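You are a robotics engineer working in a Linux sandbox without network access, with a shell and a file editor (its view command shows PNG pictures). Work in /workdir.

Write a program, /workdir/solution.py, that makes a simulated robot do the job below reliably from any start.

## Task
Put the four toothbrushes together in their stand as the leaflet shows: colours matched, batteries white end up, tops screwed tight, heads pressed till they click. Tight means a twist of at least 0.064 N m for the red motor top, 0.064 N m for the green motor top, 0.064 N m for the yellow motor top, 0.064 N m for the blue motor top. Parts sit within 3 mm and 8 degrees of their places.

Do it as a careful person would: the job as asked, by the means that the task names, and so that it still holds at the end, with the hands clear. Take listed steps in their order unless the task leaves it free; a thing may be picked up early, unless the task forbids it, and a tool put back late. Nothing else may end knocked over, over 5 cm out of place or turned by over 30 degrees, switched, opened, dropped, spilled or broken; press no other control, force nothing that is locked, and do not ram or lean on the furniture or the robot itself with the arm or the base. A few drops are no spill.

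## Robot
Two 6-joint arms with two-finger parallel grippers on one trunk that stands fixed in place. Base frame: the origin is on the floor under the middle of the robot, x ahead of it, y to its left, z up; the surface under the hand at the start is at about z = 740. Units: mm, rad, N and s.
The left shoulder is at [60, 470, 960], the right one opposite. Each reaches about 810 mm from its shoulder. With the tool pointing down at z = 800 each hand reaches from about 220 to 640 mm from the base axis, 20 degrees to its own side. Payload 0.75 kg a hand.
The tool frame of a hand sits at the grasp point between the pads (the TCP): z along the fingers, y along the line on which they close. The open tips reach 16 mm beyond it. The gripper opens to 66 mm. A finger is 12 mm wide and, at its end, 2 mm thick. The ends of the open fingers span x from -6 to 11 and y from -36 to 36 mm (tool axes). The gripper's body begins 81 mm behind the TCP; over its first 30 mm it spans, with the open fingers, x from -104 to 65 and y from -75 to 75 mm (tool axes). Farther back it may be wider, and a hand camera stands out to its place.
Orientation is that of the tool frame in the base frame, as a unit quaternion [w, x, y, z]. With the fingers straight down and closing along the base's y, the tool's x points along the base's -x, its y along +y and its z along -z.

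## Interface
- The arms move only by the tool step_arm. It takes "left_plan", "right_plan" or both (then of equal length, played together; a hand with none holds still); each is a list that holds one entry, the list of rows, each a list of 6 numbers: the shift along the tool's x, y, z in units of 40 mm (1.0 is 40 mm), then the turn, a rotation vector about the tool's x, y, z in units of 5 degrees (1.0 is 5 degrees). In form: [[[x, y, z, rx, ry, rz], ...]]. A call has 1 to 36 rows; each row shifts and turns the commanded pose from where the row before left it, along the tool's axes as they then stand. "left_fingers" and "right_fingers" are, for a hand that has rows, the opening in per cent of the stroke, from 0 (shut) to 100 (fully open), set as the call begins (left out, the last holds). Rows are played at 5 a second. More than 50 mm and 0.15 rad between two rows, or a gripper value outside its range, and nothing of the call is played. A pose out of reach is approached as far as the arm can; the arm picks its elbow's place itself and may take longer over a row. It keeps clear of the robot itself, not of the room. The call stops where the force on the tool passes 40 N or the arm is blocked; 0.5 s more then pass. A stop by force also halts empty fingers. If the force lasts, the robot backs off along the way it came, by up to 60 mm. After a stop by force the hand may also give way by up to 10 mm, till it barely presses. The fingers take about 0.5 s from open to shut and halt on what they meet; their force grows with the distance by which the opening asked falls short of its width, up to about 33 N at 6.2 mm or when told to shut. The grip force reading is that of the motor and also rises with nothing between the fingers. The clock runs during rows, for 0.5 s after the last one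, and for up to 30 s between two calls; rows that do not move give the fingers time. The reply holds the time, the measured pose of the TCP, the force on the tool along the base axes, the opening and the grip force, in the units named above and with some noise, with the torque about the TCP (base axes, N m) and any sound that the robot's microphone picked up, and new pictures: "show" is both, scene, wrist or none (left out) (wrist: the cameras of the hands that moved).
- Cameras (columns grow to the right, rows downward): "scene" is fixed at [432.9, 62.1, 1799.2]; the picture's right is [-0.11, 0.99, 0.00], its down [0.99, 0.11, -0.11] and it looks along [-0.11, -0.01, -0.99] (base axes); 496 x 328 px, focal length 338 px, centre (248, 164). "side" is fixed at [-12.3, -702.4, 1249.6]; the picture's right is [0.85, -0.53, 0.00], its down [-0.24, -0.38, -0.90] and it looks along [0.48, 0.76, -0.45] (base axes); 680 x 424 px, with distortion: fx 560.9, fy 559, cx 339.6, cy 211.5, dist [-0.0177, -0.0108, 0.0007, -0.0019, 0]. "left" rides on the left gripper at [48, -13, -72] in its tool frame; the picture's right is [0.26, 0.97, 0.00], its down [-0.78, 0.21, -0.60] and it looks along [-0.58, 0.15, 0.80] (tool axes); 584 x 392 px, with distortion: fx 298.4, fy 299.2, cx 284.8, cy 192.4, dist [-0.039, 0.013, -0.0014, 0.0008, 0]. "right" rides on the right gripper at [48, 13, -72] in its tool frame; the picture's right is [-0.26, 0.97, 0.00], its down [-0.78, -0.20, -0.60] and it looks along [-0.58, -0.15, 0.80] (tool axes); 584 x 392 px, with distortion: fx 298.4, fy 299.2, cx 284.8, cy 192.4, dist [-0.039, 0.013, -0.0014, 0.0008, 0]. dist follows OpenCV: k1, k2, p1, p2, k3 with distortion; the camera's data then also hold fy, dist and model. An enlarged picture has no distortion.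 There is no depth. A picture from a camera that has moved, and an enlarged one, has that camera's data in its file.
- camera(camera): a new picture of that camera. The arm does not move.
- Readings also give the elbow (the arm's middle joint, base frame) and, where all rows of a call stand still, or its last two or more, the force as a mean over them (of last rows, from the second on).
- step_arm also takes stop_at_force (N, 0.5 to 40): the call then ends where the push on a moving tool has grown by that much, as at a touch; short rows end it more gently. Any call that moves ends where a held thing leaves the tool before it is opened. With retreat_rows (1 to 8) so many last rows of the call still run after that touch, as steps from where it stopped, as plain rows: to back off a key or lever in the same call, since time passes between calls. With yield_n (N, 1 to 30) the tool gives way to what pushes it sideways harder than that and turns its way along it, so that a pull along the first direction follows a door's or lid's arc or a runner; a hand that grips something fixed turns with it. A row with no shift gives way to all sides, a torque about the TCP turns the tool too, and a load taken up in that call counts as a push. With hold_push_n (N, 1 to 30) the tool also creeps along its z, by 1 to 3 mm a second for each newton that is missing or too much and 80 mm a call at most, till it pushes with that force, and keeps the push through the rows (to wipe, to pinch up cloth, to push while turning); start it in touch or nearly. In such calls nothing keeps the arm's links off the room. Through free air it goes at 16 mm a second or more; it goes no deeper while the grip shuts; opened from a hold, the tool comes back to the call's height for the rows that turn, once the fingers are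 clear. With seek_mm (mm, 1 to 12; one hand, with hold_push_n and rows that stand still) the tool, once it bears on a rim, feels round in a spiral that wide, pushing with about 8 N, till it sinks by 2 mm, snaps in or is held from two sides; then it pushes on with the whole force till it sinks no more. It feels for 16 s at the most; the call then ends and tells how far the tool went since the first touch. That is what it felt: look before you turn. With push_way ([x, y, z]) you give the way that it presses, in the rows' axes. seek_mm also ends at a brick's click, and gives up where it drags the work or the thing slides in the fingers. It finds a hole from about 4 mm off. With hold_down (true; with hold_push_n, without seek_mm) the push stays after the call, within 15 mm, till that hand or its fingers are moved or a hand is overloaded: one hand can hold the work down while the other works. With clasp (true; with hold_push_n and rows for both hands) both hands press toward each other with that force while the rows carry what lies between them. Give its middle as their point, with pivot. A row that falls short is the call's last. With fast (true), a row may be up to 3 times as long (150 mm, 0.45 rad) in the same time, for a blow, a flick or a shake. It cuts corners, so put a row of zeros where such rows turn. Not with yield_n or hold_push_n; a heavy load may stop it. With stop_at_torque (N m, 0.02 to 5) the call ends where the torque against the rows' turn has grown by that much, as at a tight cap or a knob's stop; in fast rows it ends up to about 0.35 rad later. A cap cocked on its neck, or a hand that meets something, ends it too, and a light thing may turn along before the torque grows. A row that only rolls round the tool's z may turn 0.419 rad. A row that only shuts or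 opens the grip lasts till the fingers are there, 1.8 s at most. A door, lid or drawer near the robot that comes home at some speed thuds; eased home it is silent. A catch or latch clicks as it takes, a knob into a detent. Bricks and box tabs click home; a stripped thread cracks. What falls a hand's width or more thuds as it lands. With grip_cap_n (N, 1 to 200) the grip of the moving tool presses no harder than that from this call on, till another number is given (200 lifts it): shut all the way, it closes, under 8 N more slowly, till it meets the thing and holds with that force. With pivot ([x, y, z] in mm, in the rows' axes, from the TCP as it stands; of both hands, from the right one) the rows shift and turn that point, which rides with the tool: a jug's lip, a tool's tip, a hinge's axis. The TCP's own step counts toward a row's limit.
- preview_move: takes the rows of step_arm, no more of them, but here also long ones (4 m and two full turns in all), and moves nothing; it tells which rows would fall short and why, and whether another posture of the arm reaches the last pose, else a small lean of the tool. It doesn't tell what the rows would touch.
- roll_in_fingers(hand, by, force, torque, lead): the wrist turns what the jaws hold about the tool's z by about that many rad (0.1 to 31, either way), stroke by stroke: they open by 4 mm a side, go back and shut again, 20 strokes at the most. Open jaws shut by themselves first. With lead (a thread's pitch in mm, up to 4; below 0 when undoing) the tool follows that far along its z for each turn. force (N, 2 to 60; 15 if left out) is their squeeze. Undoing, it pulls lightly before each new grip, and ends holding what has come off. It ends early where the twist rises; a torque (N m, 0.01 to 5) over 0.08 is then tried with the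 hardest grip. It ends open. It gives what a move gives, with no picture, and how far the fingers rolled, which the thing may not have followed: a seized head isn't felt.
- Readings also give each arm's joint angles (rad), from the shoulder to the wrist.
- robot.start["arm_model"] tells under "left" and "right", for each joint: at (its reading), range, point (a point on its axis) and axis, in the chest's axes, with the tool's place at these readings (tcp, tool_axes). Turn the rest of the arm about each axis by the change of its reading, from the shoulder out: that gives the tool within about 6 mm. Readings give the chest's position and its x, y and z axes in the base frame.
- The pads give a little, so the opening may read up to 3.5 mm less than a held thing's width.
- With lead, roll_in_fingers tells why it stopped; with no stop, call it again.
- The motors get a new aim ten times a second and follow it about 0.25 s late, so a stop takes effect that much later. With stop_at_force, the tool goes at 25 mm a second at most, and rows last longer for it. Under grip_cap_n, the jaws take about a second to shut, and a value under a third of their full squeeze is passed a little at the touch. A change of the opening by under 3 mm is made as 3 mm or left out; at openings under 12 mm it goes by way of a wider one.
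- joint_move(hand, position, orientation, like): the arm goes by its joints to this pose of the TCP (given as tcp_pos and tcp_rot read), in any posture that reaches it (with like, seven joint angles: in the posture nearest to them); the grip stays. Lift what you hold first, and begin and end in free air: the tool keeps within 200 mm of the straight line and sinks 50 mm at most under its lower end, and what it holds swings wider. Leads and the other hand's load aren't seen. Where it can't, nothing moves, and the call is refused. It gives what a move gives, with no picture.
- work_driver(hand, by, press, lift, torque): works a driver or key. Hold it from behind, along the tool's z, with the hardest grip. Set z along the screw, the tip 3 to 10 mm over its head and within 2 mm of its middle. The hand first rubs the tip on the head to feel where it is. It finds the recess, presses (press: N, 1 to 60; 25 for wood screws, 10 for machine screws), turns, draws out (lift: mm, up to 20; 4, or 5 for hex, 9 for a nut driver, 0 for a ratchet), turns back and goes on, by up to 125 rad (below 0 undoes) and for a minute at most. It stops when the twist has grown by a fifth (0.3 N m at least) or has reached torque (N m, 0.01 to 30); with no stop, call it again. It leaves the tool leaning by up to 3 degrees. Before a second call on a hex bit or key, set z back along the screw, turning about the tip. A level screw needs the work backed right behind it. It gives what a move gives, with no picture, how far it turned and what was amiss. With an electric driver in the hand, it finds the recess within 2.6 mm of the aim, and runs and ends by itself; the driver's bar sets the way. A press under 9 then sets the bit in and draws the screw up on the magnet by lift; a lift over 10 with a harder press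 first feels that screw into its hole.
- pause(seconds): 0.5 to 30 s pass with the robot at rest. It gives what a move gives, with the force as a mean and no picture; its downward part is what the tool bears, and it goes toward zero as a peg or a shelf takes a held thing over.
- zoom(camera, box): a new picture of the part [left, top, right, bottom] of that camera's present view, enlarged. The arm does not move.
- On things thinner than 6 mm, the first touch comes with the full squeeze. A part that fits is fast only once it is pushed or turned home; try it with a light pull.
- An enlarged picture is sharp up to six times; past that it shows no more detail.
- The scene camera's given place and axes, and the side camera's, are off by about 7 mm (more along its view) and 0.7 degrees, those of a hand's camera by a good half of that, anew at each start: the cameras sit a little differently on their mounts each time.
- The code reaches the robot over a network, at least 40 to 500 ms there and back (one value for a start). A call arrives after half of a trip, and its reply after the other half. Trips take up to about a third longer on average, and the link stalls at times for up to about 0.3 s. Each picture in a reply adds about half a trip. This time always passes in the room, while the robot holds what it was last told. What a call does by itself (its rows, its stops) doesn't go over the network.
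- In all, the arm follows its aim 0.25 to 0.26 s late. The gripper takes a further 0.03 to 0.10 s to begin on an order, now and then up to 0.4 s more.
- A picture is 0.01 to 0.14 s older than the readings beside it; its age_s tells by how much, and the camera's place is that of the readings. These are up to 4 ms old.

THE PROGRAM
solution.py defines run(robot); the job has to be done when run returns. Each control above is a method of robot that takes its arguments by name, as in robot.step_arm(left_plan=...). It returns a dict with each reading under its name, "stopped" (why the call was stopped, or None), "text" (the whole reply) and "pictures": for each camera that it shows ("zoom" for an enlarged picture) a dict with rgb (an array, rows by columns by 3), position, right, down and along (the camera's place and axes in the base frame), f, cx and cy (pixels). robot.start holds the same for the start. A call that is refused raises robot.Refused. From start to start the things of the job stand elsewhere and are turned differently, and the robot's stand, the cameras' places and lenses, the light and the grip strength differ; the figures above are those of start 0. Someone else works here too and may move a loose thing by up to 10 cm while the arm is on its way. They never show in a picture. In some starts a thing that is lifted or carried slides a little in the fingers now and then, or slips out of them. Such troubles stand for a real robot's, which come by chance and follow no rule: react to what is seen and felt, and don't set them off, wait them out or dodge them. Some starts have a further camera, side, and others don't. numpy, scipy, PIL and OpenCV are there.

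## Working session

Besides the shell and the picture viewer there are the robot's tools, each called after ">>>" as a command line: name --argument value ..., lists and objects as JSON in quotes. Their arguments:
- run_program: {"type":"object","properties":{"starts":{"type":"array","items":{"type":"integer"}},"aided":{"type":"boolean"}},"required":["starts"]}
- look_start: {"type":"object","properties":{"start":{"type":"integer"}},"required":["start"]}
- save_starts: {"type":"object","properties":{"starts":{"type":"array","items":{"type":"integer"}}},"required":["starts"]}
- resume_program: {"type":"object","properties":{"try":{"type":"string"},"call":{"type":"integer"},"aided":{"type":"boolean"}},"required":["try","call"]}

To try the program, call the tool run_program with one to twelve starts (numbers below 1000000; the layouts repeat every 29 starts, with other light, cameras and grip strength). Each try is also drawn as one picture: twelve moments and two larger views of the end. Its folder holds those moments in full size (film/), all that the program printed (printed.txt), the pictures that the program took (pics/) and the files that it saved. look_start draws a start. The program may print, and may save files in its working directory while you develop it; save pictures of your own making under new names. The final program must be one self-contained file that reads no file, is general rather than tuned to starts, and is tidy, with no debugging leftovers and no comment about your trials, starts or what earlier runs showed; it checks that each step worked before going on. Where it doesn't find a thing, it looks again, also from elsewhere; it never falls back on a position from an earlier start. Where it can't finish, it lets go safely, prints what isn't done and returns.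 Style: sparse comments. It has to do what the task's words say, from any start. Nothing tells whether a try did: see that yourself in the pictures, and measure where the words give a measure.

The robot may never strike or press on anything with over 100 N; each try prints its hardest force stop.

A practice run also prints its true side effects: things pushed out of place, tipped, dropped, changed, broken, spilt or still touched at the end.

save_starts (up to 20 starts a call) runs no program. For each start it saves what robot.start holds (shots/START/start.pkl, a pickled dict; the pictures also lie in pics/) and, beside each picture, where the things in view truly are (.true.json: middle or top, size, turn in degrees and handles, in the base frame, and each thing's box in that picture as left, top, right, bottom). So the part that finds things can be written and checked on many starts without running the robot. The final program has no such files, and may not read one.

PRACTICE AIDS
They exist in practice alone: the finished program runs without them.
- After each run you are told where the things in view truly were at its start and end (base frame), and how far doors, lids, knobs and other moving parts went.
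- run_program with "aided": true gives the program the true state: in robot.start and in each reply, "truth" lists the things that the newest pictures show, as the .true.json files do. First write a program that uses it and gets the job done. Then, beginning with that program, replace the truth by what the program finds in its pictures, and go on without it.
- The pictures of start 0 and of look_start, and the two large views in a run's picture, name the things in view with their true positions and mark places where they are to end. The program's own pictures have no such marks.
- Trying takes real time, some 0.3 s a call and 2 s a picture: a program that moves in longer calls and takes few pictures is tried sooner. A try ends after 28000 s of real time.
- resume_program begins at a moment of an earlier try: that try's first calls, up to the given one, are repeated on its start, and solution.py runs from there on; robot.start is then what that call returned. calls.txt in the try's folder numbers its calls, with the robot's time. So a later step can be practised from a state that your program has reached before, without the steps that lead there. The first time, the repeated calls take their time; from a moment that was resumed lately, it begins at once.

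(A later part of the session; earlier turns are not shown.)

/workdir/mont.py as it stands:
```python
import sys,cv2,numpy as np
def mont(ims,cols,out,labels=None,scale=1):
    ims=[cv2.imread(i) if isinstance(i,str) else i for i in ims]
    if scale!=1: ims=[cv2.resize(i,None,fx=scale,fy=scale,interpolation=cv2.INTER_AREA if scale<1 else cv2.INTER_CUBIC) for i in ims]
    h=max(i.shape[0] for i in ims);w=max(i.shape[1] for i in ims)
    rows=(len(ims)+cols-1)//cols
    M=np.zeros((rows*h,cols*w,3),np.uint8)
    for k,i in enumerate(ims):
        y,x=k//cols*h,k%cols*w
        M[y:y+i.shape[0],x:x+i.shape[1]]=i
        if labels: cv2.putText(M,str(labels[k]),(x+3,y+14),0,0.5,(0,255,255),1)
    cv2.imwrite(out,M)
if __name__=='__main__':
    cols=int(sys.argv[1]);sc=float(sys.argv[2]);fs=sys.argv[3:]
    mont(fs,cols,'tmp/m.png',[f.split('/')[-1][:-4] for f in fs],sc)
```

View /workdir/tmp/m1.png

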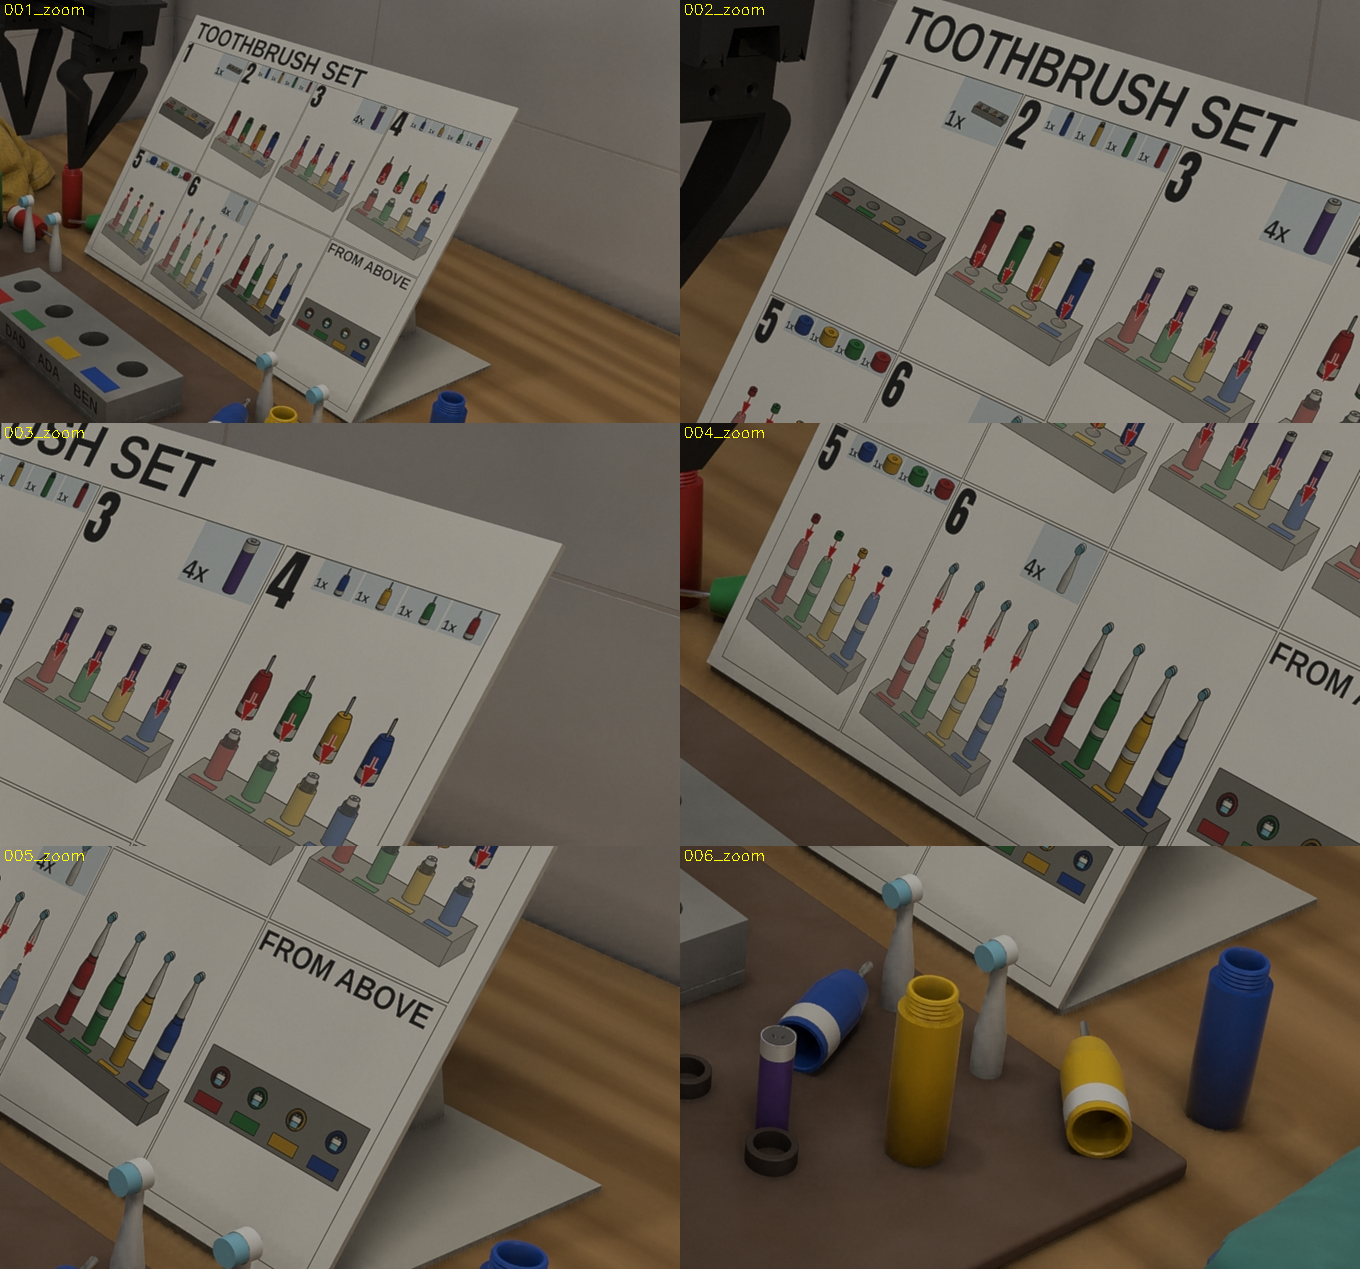

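View /workdir/tmp/m.png

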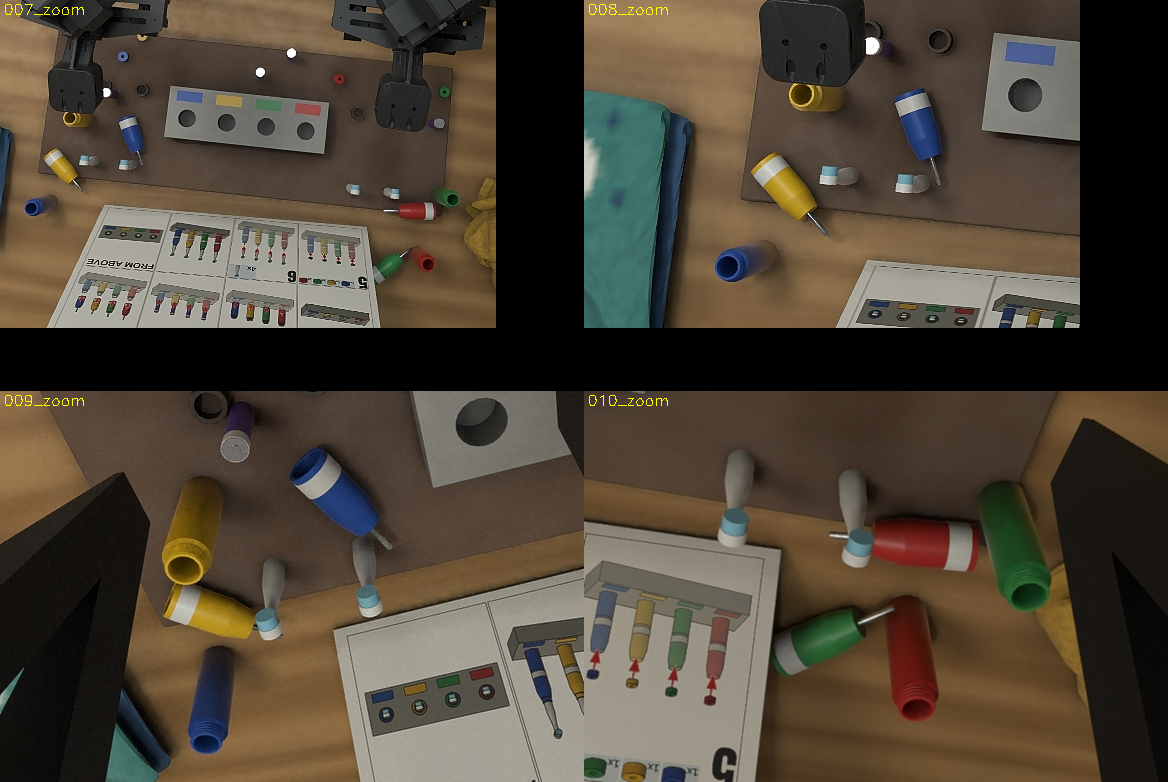

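```bash
cd /workdir; cat > tmp/a.py <<'E'
import sys; sys.path.insert(0,'.')
from mont import mont
import cv2
for k,(a,b) in enumerate([(0,12),(12,24),(24,29)]):
    ims=[cv2.imread(f'shots/{s}/pics/000_scene.png') for s in range(a,b)]
    mont(ims,3,f'tmp/sc{k}.png',list(range(a,b)))
E
python3 tmp/a.py; python3 - <<'E'
import pickle
for s in range(29):
    d=pickle.load(open(f'/workdir/shots/{s}/start.pkl','rb'))
    p=d['pictures']
    print(s,[(k,v['rgb'].shape[:2],round(v['f'])) for k,v in p.items()],p['scene']['position'],d['chest position'],d['arm_model']['left']['point'][1])
E
```

```text
0 [('scene', (328, 496), 338), ('right', (392, 584), 298), ('left', (392, 584), 298), ('side', (424, 680), 561)] [ 432.9   62.1 1799.2] [0.1, -0.2, 959.8] [60.0, 470.0, 0.0]
1 [('scene', (328, 496), 451), ('right', (392, 584), 298), ('left', (392, 584), 298), ('side', (424, 680), 561)] [ 742.6  192.3 2138.4] [-0.0, -0.0, 960.1] [60.0, 470.0, 0.0]
2 [('scene', (328, 496), 350), ('right', (392, 584), 298), ('left', (392, 584), 298), ('side', (424, 680), 561)] [ 706.9  544.  1589.6] [0.0, 0.1, 960.1] [60.0, 470.0, 0.0]
3 [('scene', (328, 496), 365), ('right', (392, 584), 298), ('left', (392, 584), 298), ('side', (424, 680), 561)] [ 569.   100.3 1787.5] [-0.1, -0.0, 960.1] [60.0, 470.0, 0.0]
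4 [('scene', (328, 496), 346), ('right', (392, 584), 298), ('left', (392, 584), 298), ('side', (424, 680), 561)] [ 565.   197.6 1799.8] [-0.1, 0.1, 960.2] [60.0, 470.0, 0.0]
5 [('scene', (328, 496), 381), ('right', (392, 584), 298), ('left', (392, 584), 298), ('side', (424, 680), 561)] [ 171.4  -78.9 1762. ] [-0.1, -0.1, 960.0] [60.0, 470.0, 0.0]
6 [('scene', (328, 496), 421), ('right', (392, 584), 298), ('left', (392, 584), 298), ('side', (424, 680), 561)] [ 219.4  299.8 1757.9] [-0.0, 0.1, 959.9] [60.0, 470.0, 0.0]
7 [('scene', (328, 496), 347), ('right', (392, 584), 298), ('left', (392, 584), 298), ('side', (424, 680), 536)] [ 289.8 -148.7 1775.4] [0.1, -0.0, 960.2] [60.0, 470.0, 0.0]
8 [('scene', (328, 496), 357), ('right', (392, 584), 298), ('left', (392, 584), 298), ('side', (424, 680), 502)] [ 541.1  110.9 1785.9] [-0.1, 0.1, 960.1] [60.0, 470.0, 0.0]
9 [('scene', (328, 496), 356), ('right', (392, 584), 298), ('left', (392, 584), 298), ('side', (424, 680), 561)] [ 400.3 -175.4 1773.1] [-0.0, 0.0, 960.0] [60.0, 470.0, 0.0]
10 [('scene', (328, 496), 388), ('right', (392, 584), 298), ('left', (392, 584), 298), ('side', (424, 680), 561)] [ 390.1 -709.7 1402.3] [0.0, -0.0, 960.1] [60.0, 470.0, 0.0]
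11 [('scene', (328, 496), 420), ('right', (392, 584), 298), ('left', (392, 584), 298), ('side', (424, 680), 561)] [ 711.5   72.  1826.7] [-0.1, 0.1, 960.1] [60.0, 470.0, 0.0]
12 [('scene', (328, 496), 388), ('right', (392, 584), 298), ('left', (392, 584), 298), ('side', (424, 680), 561)] [ 555.7  134.6 1764.6] [-0.0, 0.2, 960.0] [60.0, 470.0, 0.0]
13 [('scene', (328, 496), 330), ('right', (392, 584), 298), ('left', (392, 584), 298), ('side', (424, 680), 561)] [ 143.2  -89.5 1771.8] [-0.0, -0.1, 959.9] [60.0, 470.0, 0.0]
14 [('scene', (328, 496), 354), ('right', (392, 584), 298), ('left', (392, 584), 298), ('side', (424, 680), 561)] [ 676.   -36.5 1735.4] [-0.2, -0.1, 959.9] [60.0, 470.0, 0.0]
15 [('scene', (328, 496), 320), ('right', (392, 584), 298), ('left', (392, 584), 298), ('side', (424, 680), 512)] [ 259.1 -217.7 1727.6] [-0.1, 0.0, 959.9] [60.0, 470.0, 0.0]
16 [('scene', (328, 496), 306), ('right', (392, 584), 298), ('left', (392, 584), 298), ('side', (424, 680), 561)] [ 582.9 -115.4 1826.3] [0.0, -0.2, 960.1] [60.0, 470.0, 0.0]
17 [('scene', (328, 496), 451), ('right', (392, 584), 298), ('left', (392, 584), 298), ('side', (424, 680), 561)] [ 766.3 -180.4 2089.6] [-0.2, -0.0, 959.8] [60.0, 470.0, 0.0]
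18 [('scene', (328, 496), 324), ('right', (392, 584), 298), ('left', (392, 584), 298), ('side', (424, 680), 561)] [ 515.   -98.9 1821.9] [-0.1, -0.1, 960.1] [60.0, 470.0, 0.0]
19 [('scene', (328, 496), 404), ('right', (392, 584), 298), ('left', (392, 584), 298), ('side', (424, 680), 561)] [ 560.9   60.3 1795. ] [0.1, 0.0, 960.0] [60.0, 470.0, 0.0]
20 [('scene', (328, 496), 391), ('right', (392, 584), 298), ('left', (392, 584), 298), ('side', (424, 680), 546)] [ 113.5 -315.1 1916.5] [-0.1, -0.0, 960.1] [60.0, 470.0, 0.0]
21 [('scene', (328, 496), 451), ('right', (392, 584), 298), ('left', (392, 584), 298), ('side', (424, 680), 561)] [  97.9 -159.2 2112.2] [0.0, -0.1, 959.9] [60.0, 470.0, 0.0]
22 [('scene', (328, 496), 322), ('right', (392, 584), 298), ('left', (392, 584), 298), ('side', (424, 680), 561)] [ 228.3 -131.7 1765.8] [-0.2, 0.1, 960.0] [60.0, 470.0, 0.0]
23 [('scene', (328, 496), 420), ('right', (392, 584), 298), ('left', (392, 584), 298), ('side', (424, 680), 560)] [ 630.2  -77.7 1788.2] [0.0, -0.1, 960.0] [60.0, 470.0, 0.0]
24 [('scene', (328, 496), 419), ('right', (392, 584), 298), ('left', (392, 584), 298), ('side', (424, 680), 561)] [ 759.4  346.1 2089.5] [0.0, -0.1, 960.0] [60.0, 470.0, 0.0]
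25 [('scene', (328, 496), 403), ('right', (392, 584), 298), ('left', (392, 584), 298), ('side', (424, 680), 561)] [ 162.1  250.  1768.4] [0.0, -0.1, 959.8] [60.0, 470.0, 0.0]
26 [('scene', (328, 496), 408), ('right', (392, 584), 298), ('left', (392, 584), 298), ('side', (424, 680), 526)] [  23.9 -286.8 2067.4] [-0.1, 0.1, 959.9] [60.0, 470.0, 0.0]
27 [('scene', (328, 496), 302), ('right', (392, 584), 298), ('left', (392, 584), 298), ('side', (424, 680), 561)] [ 509.4 -215.3 1801.6] [-0.0, 0.1, 959.9] [60.0, 470.0, 0.0]
28 [('scene', (328, 496), 349), ('right', (392, 584), 298), ('left', (392, 584), 298), ('side', (424, 680), 561)] [ 664.8 -157.6 1735.3] [-0.0, -0.0, 959.9] [60.0, 470.0, 0.0]
```

View /workdir/tmp/sc0.png

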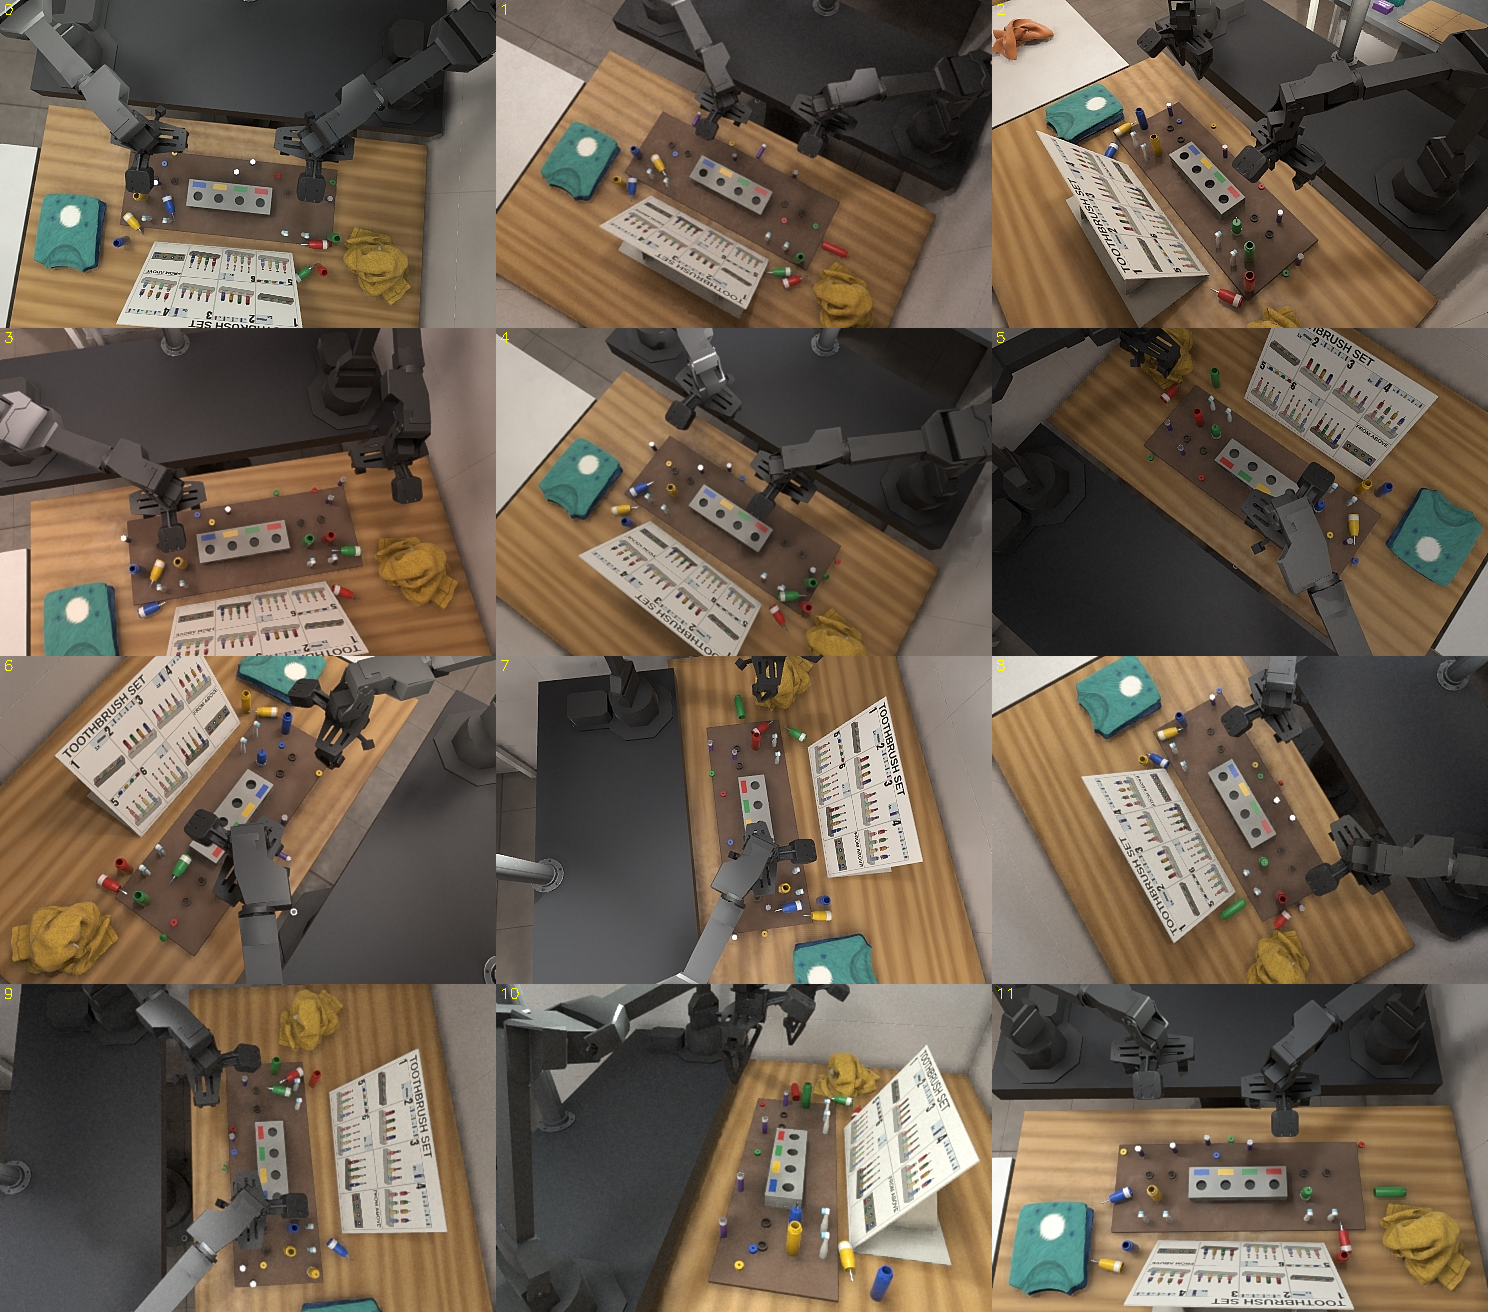

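View /workdir/tmp/sc1.png

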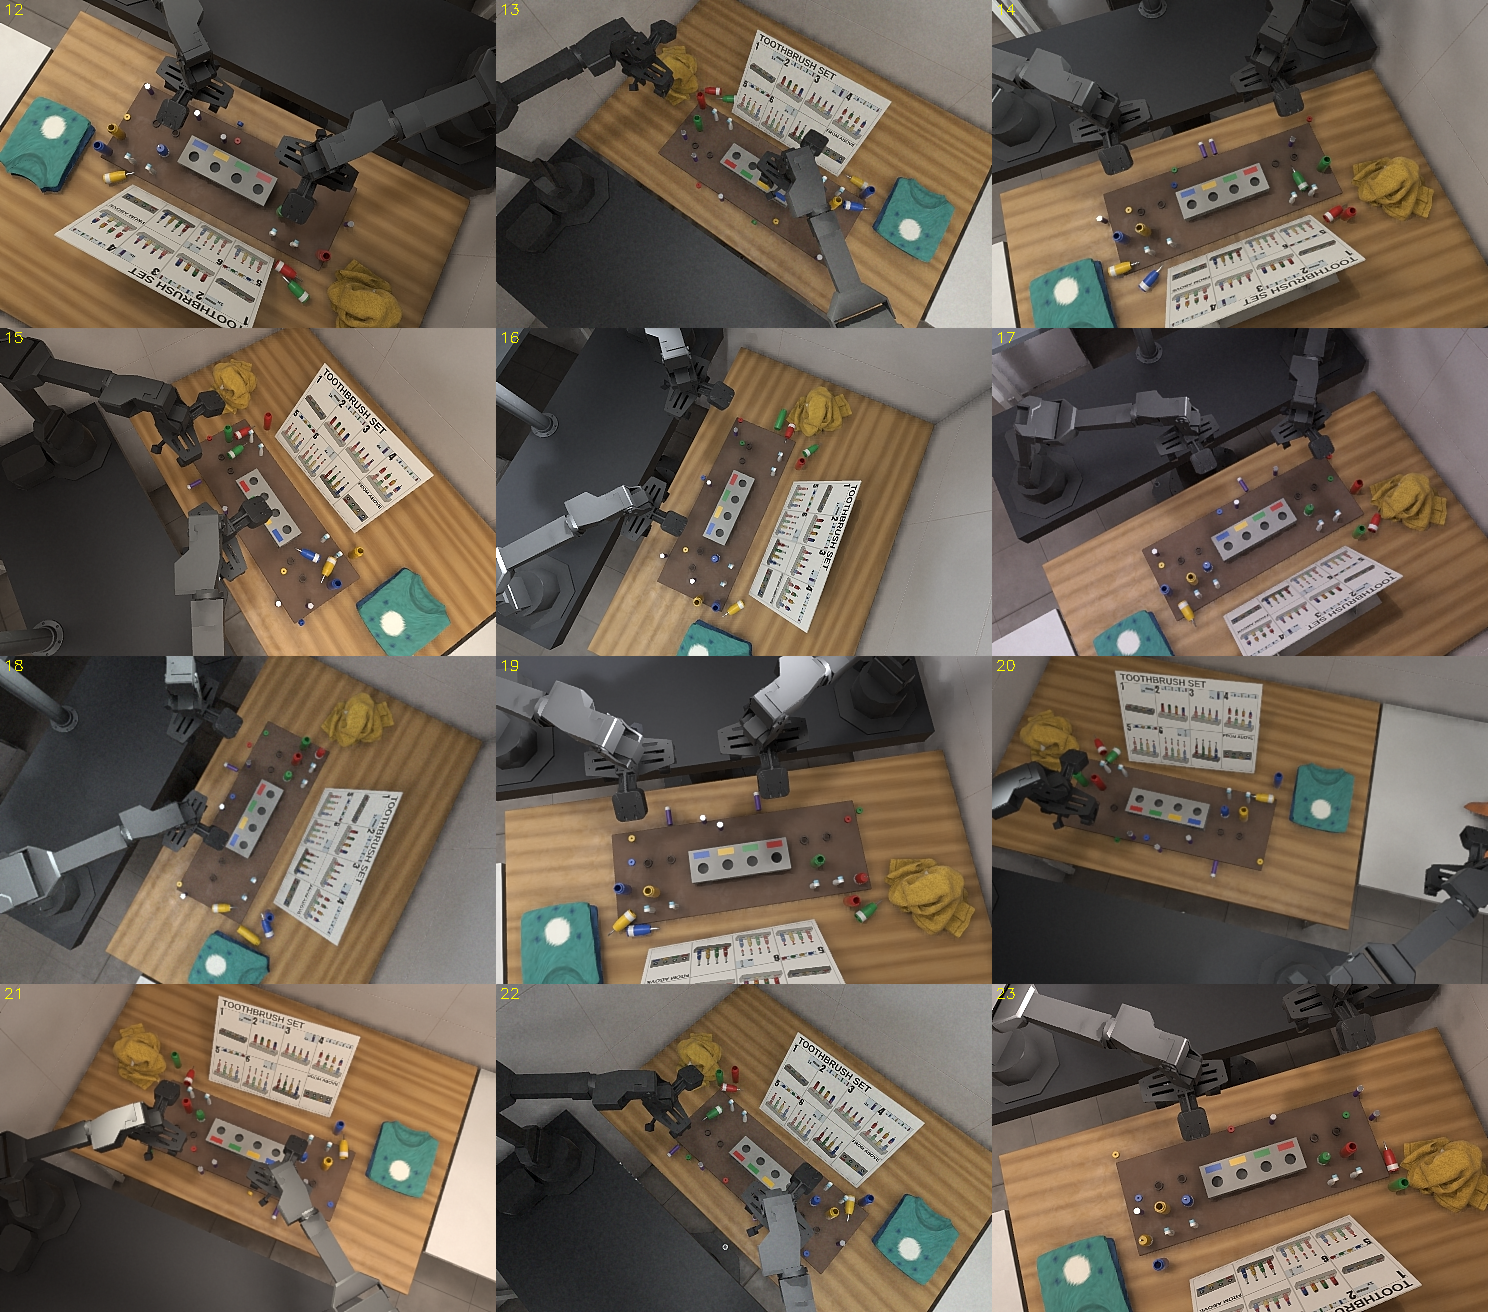

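```bash
cd /workdir; cat > tab.py <<'E'
import json,glob,pickle,sys
ab={'brush handle':'H','motor top':'T','name ring':'R','battery':'B','brush head':'D'}
for s in range(int(sys.argv[1]),int(sys.argv[2])):
    th={}
    for f in glob.glob(f'shots/{s}/pics/*.true.json'):
        for t in json.load(open(f))['things']:
            th[(t['name'],tuple(t.get('centre',t.get('top',[0]))))]=t
    o=[]
    for k in sorted(th,key=lambda k:k[0].split(' ',1)[::-1]):
        t=th[k]; c,n=t['name'].split(' ',1)
        if n=='brush head' and any(x.startswith('D') for x in o): continue
        o.append(f"{ab.get(n,n)}{c[0] if c not in('purple','white') else ''}({int(k[1][0])},{int(k[1][1])},{int(k[1][2])-740}"+(f" t{t['tilt']} y{int(t['yaw'])}" if t['tilt'] else '')+')')
    print(s,' '.join(o))
E
python3 tab.py 8 29
```

```text
8 B(374,116,35) B(479,346,25) B(395,-298,35) B(387,51,35) Hb(505,-287,50) Hg(650,257,13 t90 y94) Hr(514,290,50) Hy(654,-234,40) D(563,183,44) Tg(505,183,50) Tr(554,356,13 t91 y106) Rb(359,-326,4) Rg(386,-36,14) Rr(342,11,8 t90 y88) Ry(382,-73,14)
9 B(367,92,35) B(412,265,35) B(379,-264,35) B(404,-304,35) Hb(518,-169,50) Hg(505,303,50) Hr(621,260,40) Hy(505,-227,50) D(563,183,44) Tg(510,237,23 t91 y164) Tr(553,278,23 t91 y-153) Rb(370,54,14) Rg(339,12,8 t90 y62) Rr(370,124,14) Ry(435,-263,14)
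10 B(300,153,35) B(344,302,35) B(274,-76,35) B(263,-211,35) Hb(564,-290,40) Hg(405,303,50) Hr(369,382,13 t90 y-173) Hy(405,-227,50) D(463,183,44) Tg(505,354,13 t91 y77) Tr(558,293,13 t91 y77) Ty(513,-235,13 t92 y-168) Rb(328,-238,14) Rg(294,59,14) Ry(308,-280,14)
11 B(307,-22,35) B(322,91,35) B(336,-201,35) B(328,-111,35) Hb(585,-206,40) Hg(449,454,13 t90 y-1) Hr(614,305,40) Hy(454,-152,50) D(513,233,44) Tg(455,233,50) Tr(562,323,13 t91 y-86) Rb(343,1,14) Rg(293,40,4) Rr(314,397,4) Ry(330,-250,14)
12 B(354,-40,35) B(405,347,25) B(324,-283,35) B(329,-131,35) Hb(523,-303,50) Hg(455,180,50) Hr(506,317,50) Hy(468,-295,50) D(513,183,44) Tg(609,293,13 t91 y166) Tr(582,266,13 t91 y-5) Ty(564,-241,13 t91 y130) Rg(427,239,14) Rr(338,-8,14) Ry(416,-305,14)
13 B(399,337,35) B(356,261,35) B(297,115,25) B(309,-222,35) Hb(560,-249,40) Hg(455,318,50) Hr(529,361,50) Hy(473,-182,50) D(513,233,44) Tg(600,307,13 t91 y33) Tr(592,378,13 t91 y118) Rb(423,-226,14) Rg(294,-10,8 t90 y-90) Rr(292,203,4) Ry(332,-64,14)
14 B(355,249,35) B(276,29,7 t90 y88) B(383,-330,25) B(275,-3,7 t90 y-90) Hb(455,-287,50) Hg(455,303,50) Hr(607,308,40) Hy(455,-227,50) D(513,183,44) Tg(459,226,23 t91 y-84) Tr(587,291,13 t91 y-164) Rb(354,-116,14) Rg(310,-102,14) Rr(294,340,4) Ry(379,-257,14)
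15 B(320,208,7 t90 y89) B(358,68,35) B(414,-297,35) B(343,-246,25) Hb(505,-287,50) Hg(502,288,50) Hr(644,264,40) Hy(616,-251,40) D(563,183,44) Tg(506,233,23 t91 y8) Tr(564,280,23 t91 y1) Rb(373,-324,9 t50 y-108) Rg(361,5,14) Rr(447,327,14) Ry(410,-180,14)
16 B(382,266,35) B(378,54,35) B(469,-260,35) B(343,-230,25) Hb(572,-297,50) Hg(509,388,13 t90 y-177) Hr(638,249,40) Hy(513,-306,50) D(563,183,44) Tg(662,332,13 t91 y58) Tr(558,346,19 t82 y159) Rb(342,70,4) Rg(417,244,14) Rr(375,323,14) Ry(399,-183,14)
17 B(324,55,7 t90 y-88) B(342,163,25) B(380,1,35) B(393,-280,35) Hb(510,-300,50) Hg(636,274,40) Hr(515,349,40) Hy(517,-221,50) D(563,183,44) Tg(505,183,50) Tr(627,352,13 t91 y-144) Rb(369,-54,14) Rg(447,303,14) Rr(377,346,4) Ry(430,-283,14)
18 B(320,129,7 t90 y-90) B(372,159,35) B(364,-10,35) B(391,-315,35) Hb(658,-243,40) Hg(505,303,50) Hr(505,243,50) Hy(634,-332,13 t90 y-98) D(563,183,44) Tg(505,183,50) Tr(565,303,50) Rb(374,41,14) Rg(371,287,14) Rr(338,227,4 t180 y10) Ry(357,-295,14)
19 B(270,129,7 t90 y-90) B(307,-19,35) B(331,22,35) B(276,-111,7 t90 y92) Hb(455,-237,50) Hg(458,250,50) Hr(566,318,40) Hy(472,-167,50) D(513,233,44) Tg(593,366,13 t91 y118) Tr(515,353,50) Rb(387,-218,14) Rg(336,396,4) Rr(357,357,14) Ry(325,-212,14)
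20 B(393,-84,35) B(366,91,35) B(347,2,25) B(328,-177,7 t90 y-88) Hb(645,-306,40) Hg(505,303,50) Hr(505,243,50) Hy(505,-227,50) D(563,183,44) Tg(609,250,18 t83 y-24) Tr(653,309,13 t91 y44) Rb(374,51,14) Rg(348,140,9 t51 y63) Rr(423,241,14) Ry(380,-307,14)
21 B(379,76,35) B(344,108,25) B(321,-154,7 t90 y87) B(431,-202,35) Hb(637,-236,40) Hg(652,339,40) Hr(516,232,50) Hy(509,-241,50) D(563,183,44) Tg(505,183,50) Tr(632,281,13 t105 y-41) Rb(404,-298,14) Rg(340,287,4) Rr(401,161,14) Ry(341,-58,8 t90 y-100)
22 B(322,283,7 t90 y-90) B(346,170,25) B(342,-66,25) B(457,-300,35) Hb(610,-280,40) Hg(615,350,40) Hr(662,319,40) Hy(505,-227,50) D(563,183,44) Tg(499,278,23 t91 y-103) Tr(625,299,13 t103 y43) Rb(370,-247,14) Rg(341,230,4) Rr(367,83,14) Ry(399,-107,14)
23 B(437,346,25) B(366,326,35) B(495,-285,35) B(372,93,35) Hb(628,-266,40) Hg(621,332,40) Hr(505,243,50) Hy(505,-227,50) D(563,183,44) Tg(505,183,50) Tr(545,348,13 t91 y87) Rb(460,-282,14) Rg(412,281,14) Rr(360,-13,14) Ry(334,-312,4 t180 y-44)
24 B(358,-111,35) B(389,303,35) B(358,61,35) B(457,-297,35) Hb(505,-287,50) Hg(610,263,40) Hr(505,243,50) Hy(560,-261,50) D(563,183,44) Tg(520,298,23 t91 y129) Tr(608,359,13 t91 y68) Rb(377,-191,14) Rg(436,322,14) Rr(470,318,14) Ry(361,-297,14)
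25 B(373,-14,35) B(345,151,25) B(327,-188,7 t90 y90) B(327,-274,7 t90 y90) Hb(641,-329,13 t90 y-95) Hg(505,303,50) Hr(505,243,50) Hy(505,-227,50) D(563,183,44) Tg(505,183,50) Tr(635,270,13 t91 y-85) Rb(398,-78,14) Rg(447,316,14) Rr(404,117,14) Ry(369,-331,8 t90 y7)
26 B(372,-112,35) B(461,326,35) B(360,-159,35) B(327,-89,7 t90 y-88) Hb(541,-295,50) Hg(509,228,50) Hr(543,323,50) Hy(505,-227,50) D(563,183,44) Tg(505,183,50) Tr(645,319,13 t91 y44) Rb(369,45,14) Rg(418,199,14) Rr(388,161,14) Ry(359,-284,14)
27 B(349,107,35) B(394,335,35) B(363,-216,35) B(324,-111,35) Hb(461,-258,50) Hg(585,320,40) Hr(472,296,50) Hy(455,-177,50) D(513,233,44) Tg(465,248,23 t91 y123) Tr(601,384,13 t91 y123) Rb(375,-261,14) Rg(308,378,14) Rr(356,389,9 t51 y-94) Ry(329,-229,14)
28 B(326,310,7 t90 y90) B(388,10,35) B(393,53,35) B(374,-240,35) Hb(614,-294,40) Hg(655,291,40) Hr(520,243,50) Hy(505,-227,50) D(563,183,44) Tg(505,183,50) Tr(531,321,23 t90 y-19) Rb(393,-296,14) Rg(401,90,14) Rr(448,218,14) Ry(392,-30,14)
```

```bash
cd /workdir; cat > solution.py <<'E'
import numpy as np, cv2, os, time, sys
from scipy.spatial.transform import Rotation as Ro
def run(robot):
    print(os.getcwd(), os.cpu_count(), sys.path[:2], time.time())
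    t0=time.time()
    def show(tag,r):
        q=r['left_tcp_rot']; R=Ro.from_quat([q[1],q[2],q[3],q[0]])
        e=(R*Ro.from_rotvec([0,np.pi,0]).inv()).as_rotvec(degrees=True)
        print(tag,round(r['time_s'],1),round(time.time()-t0,1),r['left_tcp_pos'],e.round(2),r['left_wrist_force'],r['left_joint angles'],r['stopped'])
    show('start',robot.start)
    Z=[0]*6
    for i in range(2):
        r=robot.step_arm(left_plan=[[Z,Z]]); show('zero',r)
    print(r['text']); print(list(r))
    r=robot.step_arm(left_plan=[[[-.5,0,1,0,0,0]]*4]); show('x+80 z-160',r)
    for i in range(2):
        r=robot.step_arm(left_plan=[[Z]]); show('zero',r)
    for ax in range(3):
        for sg in (1,-1):
            for i in range(4):
                row=list(Z); row[ax]=sg*2/40
                r=robot.step_arm(left_plan=[[row]]); show(f'ax{ax} {sg*2}',r)
    r=robot.pause(seconds=3); show('pause',r)
    print(robot.preview_move(left_plan=[[[-10,0,0,0,0,0]]]))
    print(time.time())
E
```

```text
(no output)
```

>>> run_program --starts '[0,29]'

```text
start 0: the program ran to its end; ended at 35 s after 31 calls; force stops 0; side effects: none; picture: runs/005_start0/film.png
truly, at the start (base frame, mm): red brush handle middle [608.0, 299.0, 780.0], turned 82.0 degrees; purple battery middle [399.0, 305.0, 775.0], turned 27.0 degrees; red name ring middle [344.0, 148.0, 754.0], turned -23.0 degrees; green brush handle middle [510.0, 325.0, 790.0], turned -52.0 degrees; purple battery middle [350.0, 21.0, 775.0], turned 140.0 degrees; green name ring middle [347.0, 319.0, 754.0], turned 96.0 degrees; yellow brush handle middle [451.0, -252.0, 790.0], turned 2.0 degrees; purple battery middle [407.0, -212.0, 775.0], turned 81.0 degrees; yellow name ring middle [308.0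, -177.0, 754.0], turned 86.0 degrees; blue brush handle middle [589.0, -293.0, 780.0], turned -51.0 degrees; purple battery middle [315.0, 66.0, 775.0], turned -60.0 degrees; blue name ring middle [345.0, -204.0, 754.0], turned 136.0 degrees; red motor top middle [540.0, 276.0, 763.0], turned -84.0 degrees; white brush head middle [513.0, 183.0, 784.0], turned -90.0 degrees; green motor top middle [624.0, 259.0, 753.0], turned 42.0 degrees; white brush head middle [513.0, 243.0, 784.0], turned -90.0 degrees
truly, at the end (base frame, mm): red brush handle middle [608.0, 299.0, 780.0], turned 82.0 degrees; purple battery middle [399.0, 305.0, 775.0], turned 27.0 degrees; red name ring middle [344.0, 148.0, 754.0], turned -23.0 degrees; green brush handle middle [510.0, 325.0, 790.0], turned -52.0 degrees; purple battery middle [350.0, 21.0, 775.0], turned 140.0 degrees; green name ring middle [347.0, 319.0, 754.0], turned 96.0 degrees; yellow brush handle middle [451.0, -252.0, 790.0], turned 2.0 degrees; purple battery middle [407.0, -212.0, 775.0], turned 81.0 degrees; yellow name ring middle [308.0, -177.0, 754.0], turned 86.0 degrees; blue brush handle middle [589.0, -293.0, 780.0], turned -51.0 degrees; purple battery middle [315.0, 66.0, 775.0], turned -60.0 degrees; blue name ring middle [345.0, -204.0, 754.0], turned 136.0 degrees; red motor top middle [540.0, 276.0, 763.0], turned -84.0 degrees; white brush head middle [513.0, 183.0, 784.0], turned -90.0 degrees; green motor top middle [624.0, 259.0, 753.0], turned 42.0 degrees; white brush head middle [513.0, 243.0, 784.0], turned -90.0 degrees
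908.1] [ 0.46  0.57 -0.11] [-4.4, 3.4, -1.6] [0.73, 0.361, 0.0, 1.592, 0.002, 1.201, 0.726] None
ax1 2 16.1 10.8 [387.3, 179.2, 908.3] [ 0.46  0.57 -0.11] [1.4, -1.6, 0.2] [0.726, 0.361, 0.0, 1.592, 0.002, 1.201, 0.723] None
ax1 2 17.2 11.6 [387.4, 180.9, 907.6] [ 0.57  0.69 -0.11] [4.4, -4.8, 1.2] [0.723, 0.361, 0.0, 1.595, 0.002, 1.201, 0.719] None
ax1 2 18.2 12.2 [387.3, 183.0, 906.0] [0.57 0.8  0.  ] [5.4, -4.6, 1.8] [0.719, 0.361, 0.0, 1.599, 0.002, 1.201, 0.717] None
ax1 -2 19.2 12.9 [387.2, 183.1, 905.8] [0.57 0.92 0.  ] [3.8, -3.9, 0.9] [0.719, 0.361, 0.0, 1.6, 0.002, 1.199, 0.717] None
ax1 -2 20.2 13.5 [386.9, 182.3, 905.9] [ 0.57  0.92 -0.11] [-0.8, 1.4, -1.2] [0.721, 0.361, 0.0, 1.6, 0.002, 1.199, 0.717] None
ax1 -2 21.2 14.2 [386.2, 181.4, 906.2] [ 0.57  0.8  -0.11] [-5.3, 5.8, -1.4] [0.724, 0.361, 0.0, 1.599, 0.002, 1.199, 0.721] None
ax1 -2 22.3 14.9 [386.0, 179.3, 907.4] [ 0.46  0.57 -0.11] [-6.7, 6.0, -1.5] [0.728, 0.361, 0.0, 1.595, 0.002, 1.199, 0.724] None
ax2 2 23.3 15.6 [385.9, 178.3, 907.6] [ 0.46  0.57 -0.11] [-5.9, 4.7, -1.1] [0.73, 0.361, 0.0, 1.593, 0.002, 1.199, 0.726] None
ax2 2 24.3 16.3 [386.0, 178.1, 906.8] [ 0.46  0.57 -0.11] [-4.1, 4.1, 2.0] [0.73, 0.363, 0.0, 1.593, 0.002, 1.199, 0.726] None
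ax2 2 25.3 16.9 [387.6, 176.6, 906.5] [ 0.    0.23 -0.11] [0.4, 0.3, 3.4] [0.73, 0.365, 0.0, 1.592, 0.002, 1.189, 0.726] None
ax2 2 26.3 17.6 [387.9, 176.5, 904.8] [ 0.11  0.23 -0.11] [-0.3, -0.5, 2.1] [0.73, 0.367, 0.0, 1.593, 0.002, 1.185, 0.726] None
ax2 -2 27.4 18.3 [387.8, 176.5, 904.6] [ 0.11  0.23 -0.11] [-1.8, 2.6, 1.2] [0.73, 0.368, 0.0, 1.593, 0.002, 1.185, 0.726] None
ax2 -2 28.4 19.0 [387.7, 176.6, 904.6] [ 0.11  0.34 -0.11] [-4.1, 3.2, 0.0] [0.73, 0.368, 0.0, 1.593, 0.002, 1.187, 0.726] None
ax2 -2 29.4 19.6 [386.7, 177.2, 904.8] [ 0.34  0.46 -0.11] [-4.2, 4.0, -0.9] [0.73, 0.368, 0.0, 1.592, 0.002, 1.192, 0.726] None
ax2 -2 30.4 20.3 [386.1, 177.6, 905.2] [ 0.46  0.8  -0.11] [-5.3, 5.4, -2.2] [0.73, 0.368, 0.0, 1.592, 0.003, 1.199, 0.726] None
pause 34.2 22.5 [386.8, 177.0, 905.9] [ 0.34  0.69 -0.11] [-3.4, 3.4, -2.7] [0.73, 0.368, 0.0, 1.588, 0.003, 1.201, 0.726] None
{'stopped': None, 'text': 'left hand would fall short: row 1 (row 1: the arm is stretched; short by 221.0 mm and 0.0 rad; no clear posture reaches the last pose from here)', 'left hand would fall short': 'row 1 (row 1: the arm is stretched; short by 221.0 mm and 0.0 rad; no clear posture reaches the last pose from here)', 'pictures': {}}
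1798769974.2022457

start 29: the program ran to its end; ended at 29 s after 31 calls; force stops 0; side effects: none; picture: runs/005_start29/film.png
truly, at the start (base frame, mm): red brush handle middle [608.0, 299.0, 780.0], turned 82.0 degrees; purple battery middle [399.0, 305.0, 775.0], turned 27.0 degrees; red name ring middle [344.0, 148.0, 754.0], turned -23.0 degrees; green brush handle middle [510.0, 325.0, 790.0], turned -52.0 degrees; purple battery middle [350.0, 21.0, 775.0], turned 140.0 degrees; green name ring middle [347.0, 319.0, 754.0], turned 96.0 degrees; yellow brush handle middle [451.0, -252.0, 790.0], turned 2.0 degrees; purple battery middle [407.0, -212.0, 775.0], turned 81.0 degrees; yellow name ring middle [308.0, -177.0, 754.0], turned 86.0 degrees; blue brush handle middle [589.0, -293.0, 780.0], turned -51.0 degrees; purple battery middle [315.0, 66.0, 775.0], turned -60.0 degrees; blue name ring middle [345.0, -204.0, 754.0], turned 136.0 degrees; red motor top middle [540.0, 276.0, 763.0], turned -84.0 degrees; white brush head middle [513.0, 183.0, 784.0], turned -90.0 degrees; green motor top middle [624.0, 259.0, 753.0], turned 42.0 degrees; white brush head middle [513.0, 243.0, 784.0], turned -90.0 degrees
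truly, at the end (base frame, mm): red brush handle middle [608.0, 299.0, 780.0], turned 82.0 degrees; purple battery middle [399.0, 305.0, 775.0], turned 27.0 degrees; red name ring middle [344.0, 148.0, 754.0], turned -23.0 degrees; green brush handle middle [510.0, 325.0, 790.0], turned -52.0 degrees; purple battery middle [350.0, 21.0, 775.0], turned 140.0 degrees; green name ring middle [347.0, 319.0, 754.0], turned 96.0 degrees; yellow brush handle middle [451.0, -252.0, 790.0], turned 2.0 degrees; purple battery middle [407.0, -212.0, 775.0], turned 81.0 degrees; yellow name ring middle [308.0, -177.0, 754.0], turned 86.0 degrees; blue brush handle middle [589.0, -293.0, 780.0], turned -51.0 degrees; purple battery middle [315.0, 66.0, 775.0], turned -60.0 degrees; blue name ring middle [345.0, -204.0, 754.0], turned 136.0 degrees; red motor top middle [540.0, 276.0, 763.0], turned -84.0 degrees; white brush head middle [513.0, 183.0, 784.0], turned -90.0 degrees; green motor top middle [624.0, 259.0, 753.0], turned 42.0 degrees; white brush head middle [513.0, 243.0, 784.0], turned -90.0 degrees
.555, 0.0, 1.477, 0.002, 1.119, 0.609] None
ax1 2 13.8 9.6 [449.9, 198.1, 850.3] [ 0.34  0.46 -0.11] [3.2, -2.8, 1.8] [0.609, 0.555, 0.0, 1.477, 0.002, 1.119, 0.604] None
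ax1 2 14.6 10.1 [450.3, 199.0, 850.1] [ 0.34  0.46 -0.11] [3.5, -2.9, 1.4] [0.607, 0.555, 0.0, 1.478, 0.002, 1.119, 0.602] None
ax1 2 15.4 10.7 [449.3, 202.2, 847.7] [ 0.46  0.8  -0.23] [5.2, -4.2, 0.9] [0.602, 0.555, 0.0, 1.487, 0.002, 1.115, 0.597] None
ax1 -2 16.3 11.4 [449.2, 202.3, 847.6] [ 0.46  0.8  -0.23] [-1.0, 1.7, 0.1] [0.602, 0.555, 0.0, 1.489, 0.002, 1.115, 0.597] None
ax1 -2 17.2 12.0 [449.0, 201.4, 847.6] [ 0.46  0.8  -0.23] [-6.5, 5.3, -1.8] [0.604, 0.555, 0.0, 1.487, 0.002, 1.115, 0.599] None
ax1 -2 18.0 12.6 [448.3, 200.1, 847.9] [ 0.46  0.8  -0.23] [-7.3, 5.7, -0.7] [0.607, 0.555, 0.0, 1.485, 0.002, 1.117, 0.602] None
ax1 -2 18.9 13.1 [448.6, 197.3, 849.9] [ 0.34  0.46 -0.11] [-8.0, 6.8, -0.1] [0.611, 0.555, 0.0, 1.478, 0.002, 1.119, 0.607] None
ax2 2 19.7 13.7 [448.7, 197.2, 850.1] [ 0.34  0.46 -0.11] [-4.3, 3.9, 1.5] [0.611, 0.555, 0.0, 1.478, 0.002, 1.119, 0.607] None
ax2 2 20.5 14.2 [448.8, 196.9, 849.0] [ 0.34  0.57 -0.11] [-3.6, 2.9, 1.5] [0.613, 0.557, 0.0, 1.478, 0.002, 1.119, 0.607] None
ax2 2 21.4 14.9 [449.0, 195.8, 847.6] [ 0.34  0.46 -0.11] [-3.2, 2.2, 1.3] [0.613, 0.56, 0.0, 1.478, 0.002, 1.115, 0.609] None
ax2 2 22.2 15.5 [449.2, 195.4, 846.5] [ 0.23  0.46 -0.11] [-0.8, 1.6, 1.7] [0.613, 0.562, 0.0, 1.478, 0.002, 1.11, 0.609] None
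ax2 -2 23.1 16.1 [449.1, 195.3, 846.4] [ 0.23  0.46 -0.11] [0.6, -0.3, 3.1] [0.614, 0.562, 0.0, 1.478, 0.002, 1.11, 0.609] None
ax2 -2 23.9 16.7 [448.9, 195.3, 846.2] [ 0.23  0.46 -0.11] [0.5, 0.3, 0.9] [0.614, 0.564, 0.0, 1.478, 0.002, 1.11, 0.611] None
ax2 -2 24.8 17.3 [448.4, 195.5, 846.1] [ 0.34  0.46 -0.11] [0.7, 0.5, -0.7] [0.614, 0.564, 0.0, 1.478, 0.002, 1.112, 0.611] None
ax2 -2 25.6 17.8 [447.7, 196.1, 846.3] [ 0.46  0.8  -0.11] [-2.9, 1.7, -0.8] [0.614, 0.564, 0.0, 1.478, 0.002, 1.117, 0.611] None
pause 29.3 19.9 [447.8, 196.0, 846.5] [ 0.46  0.8  -0.11] [-2.1, 1.1, -0.1] [0.614, 0.564, 0.0, 1.477, 0.002, 1.117, 0.611] None
{'stopped': None, 'text': 'left hand would fall short: row 1 (row 1: joint 2 at its end (1 is at the shoulder); short by 257.0 mm and 0.0 rad; no clear posture reaches the last pose from here)', 'left hand would fall short': 'row 1 (row 1: joint 2 at its end (1 is at the shoulder); short by 257.0 mm and 0.0 rad; no clear posture reaches the last pose from here)', 'pictures': {}}
1798769971.4144897
```

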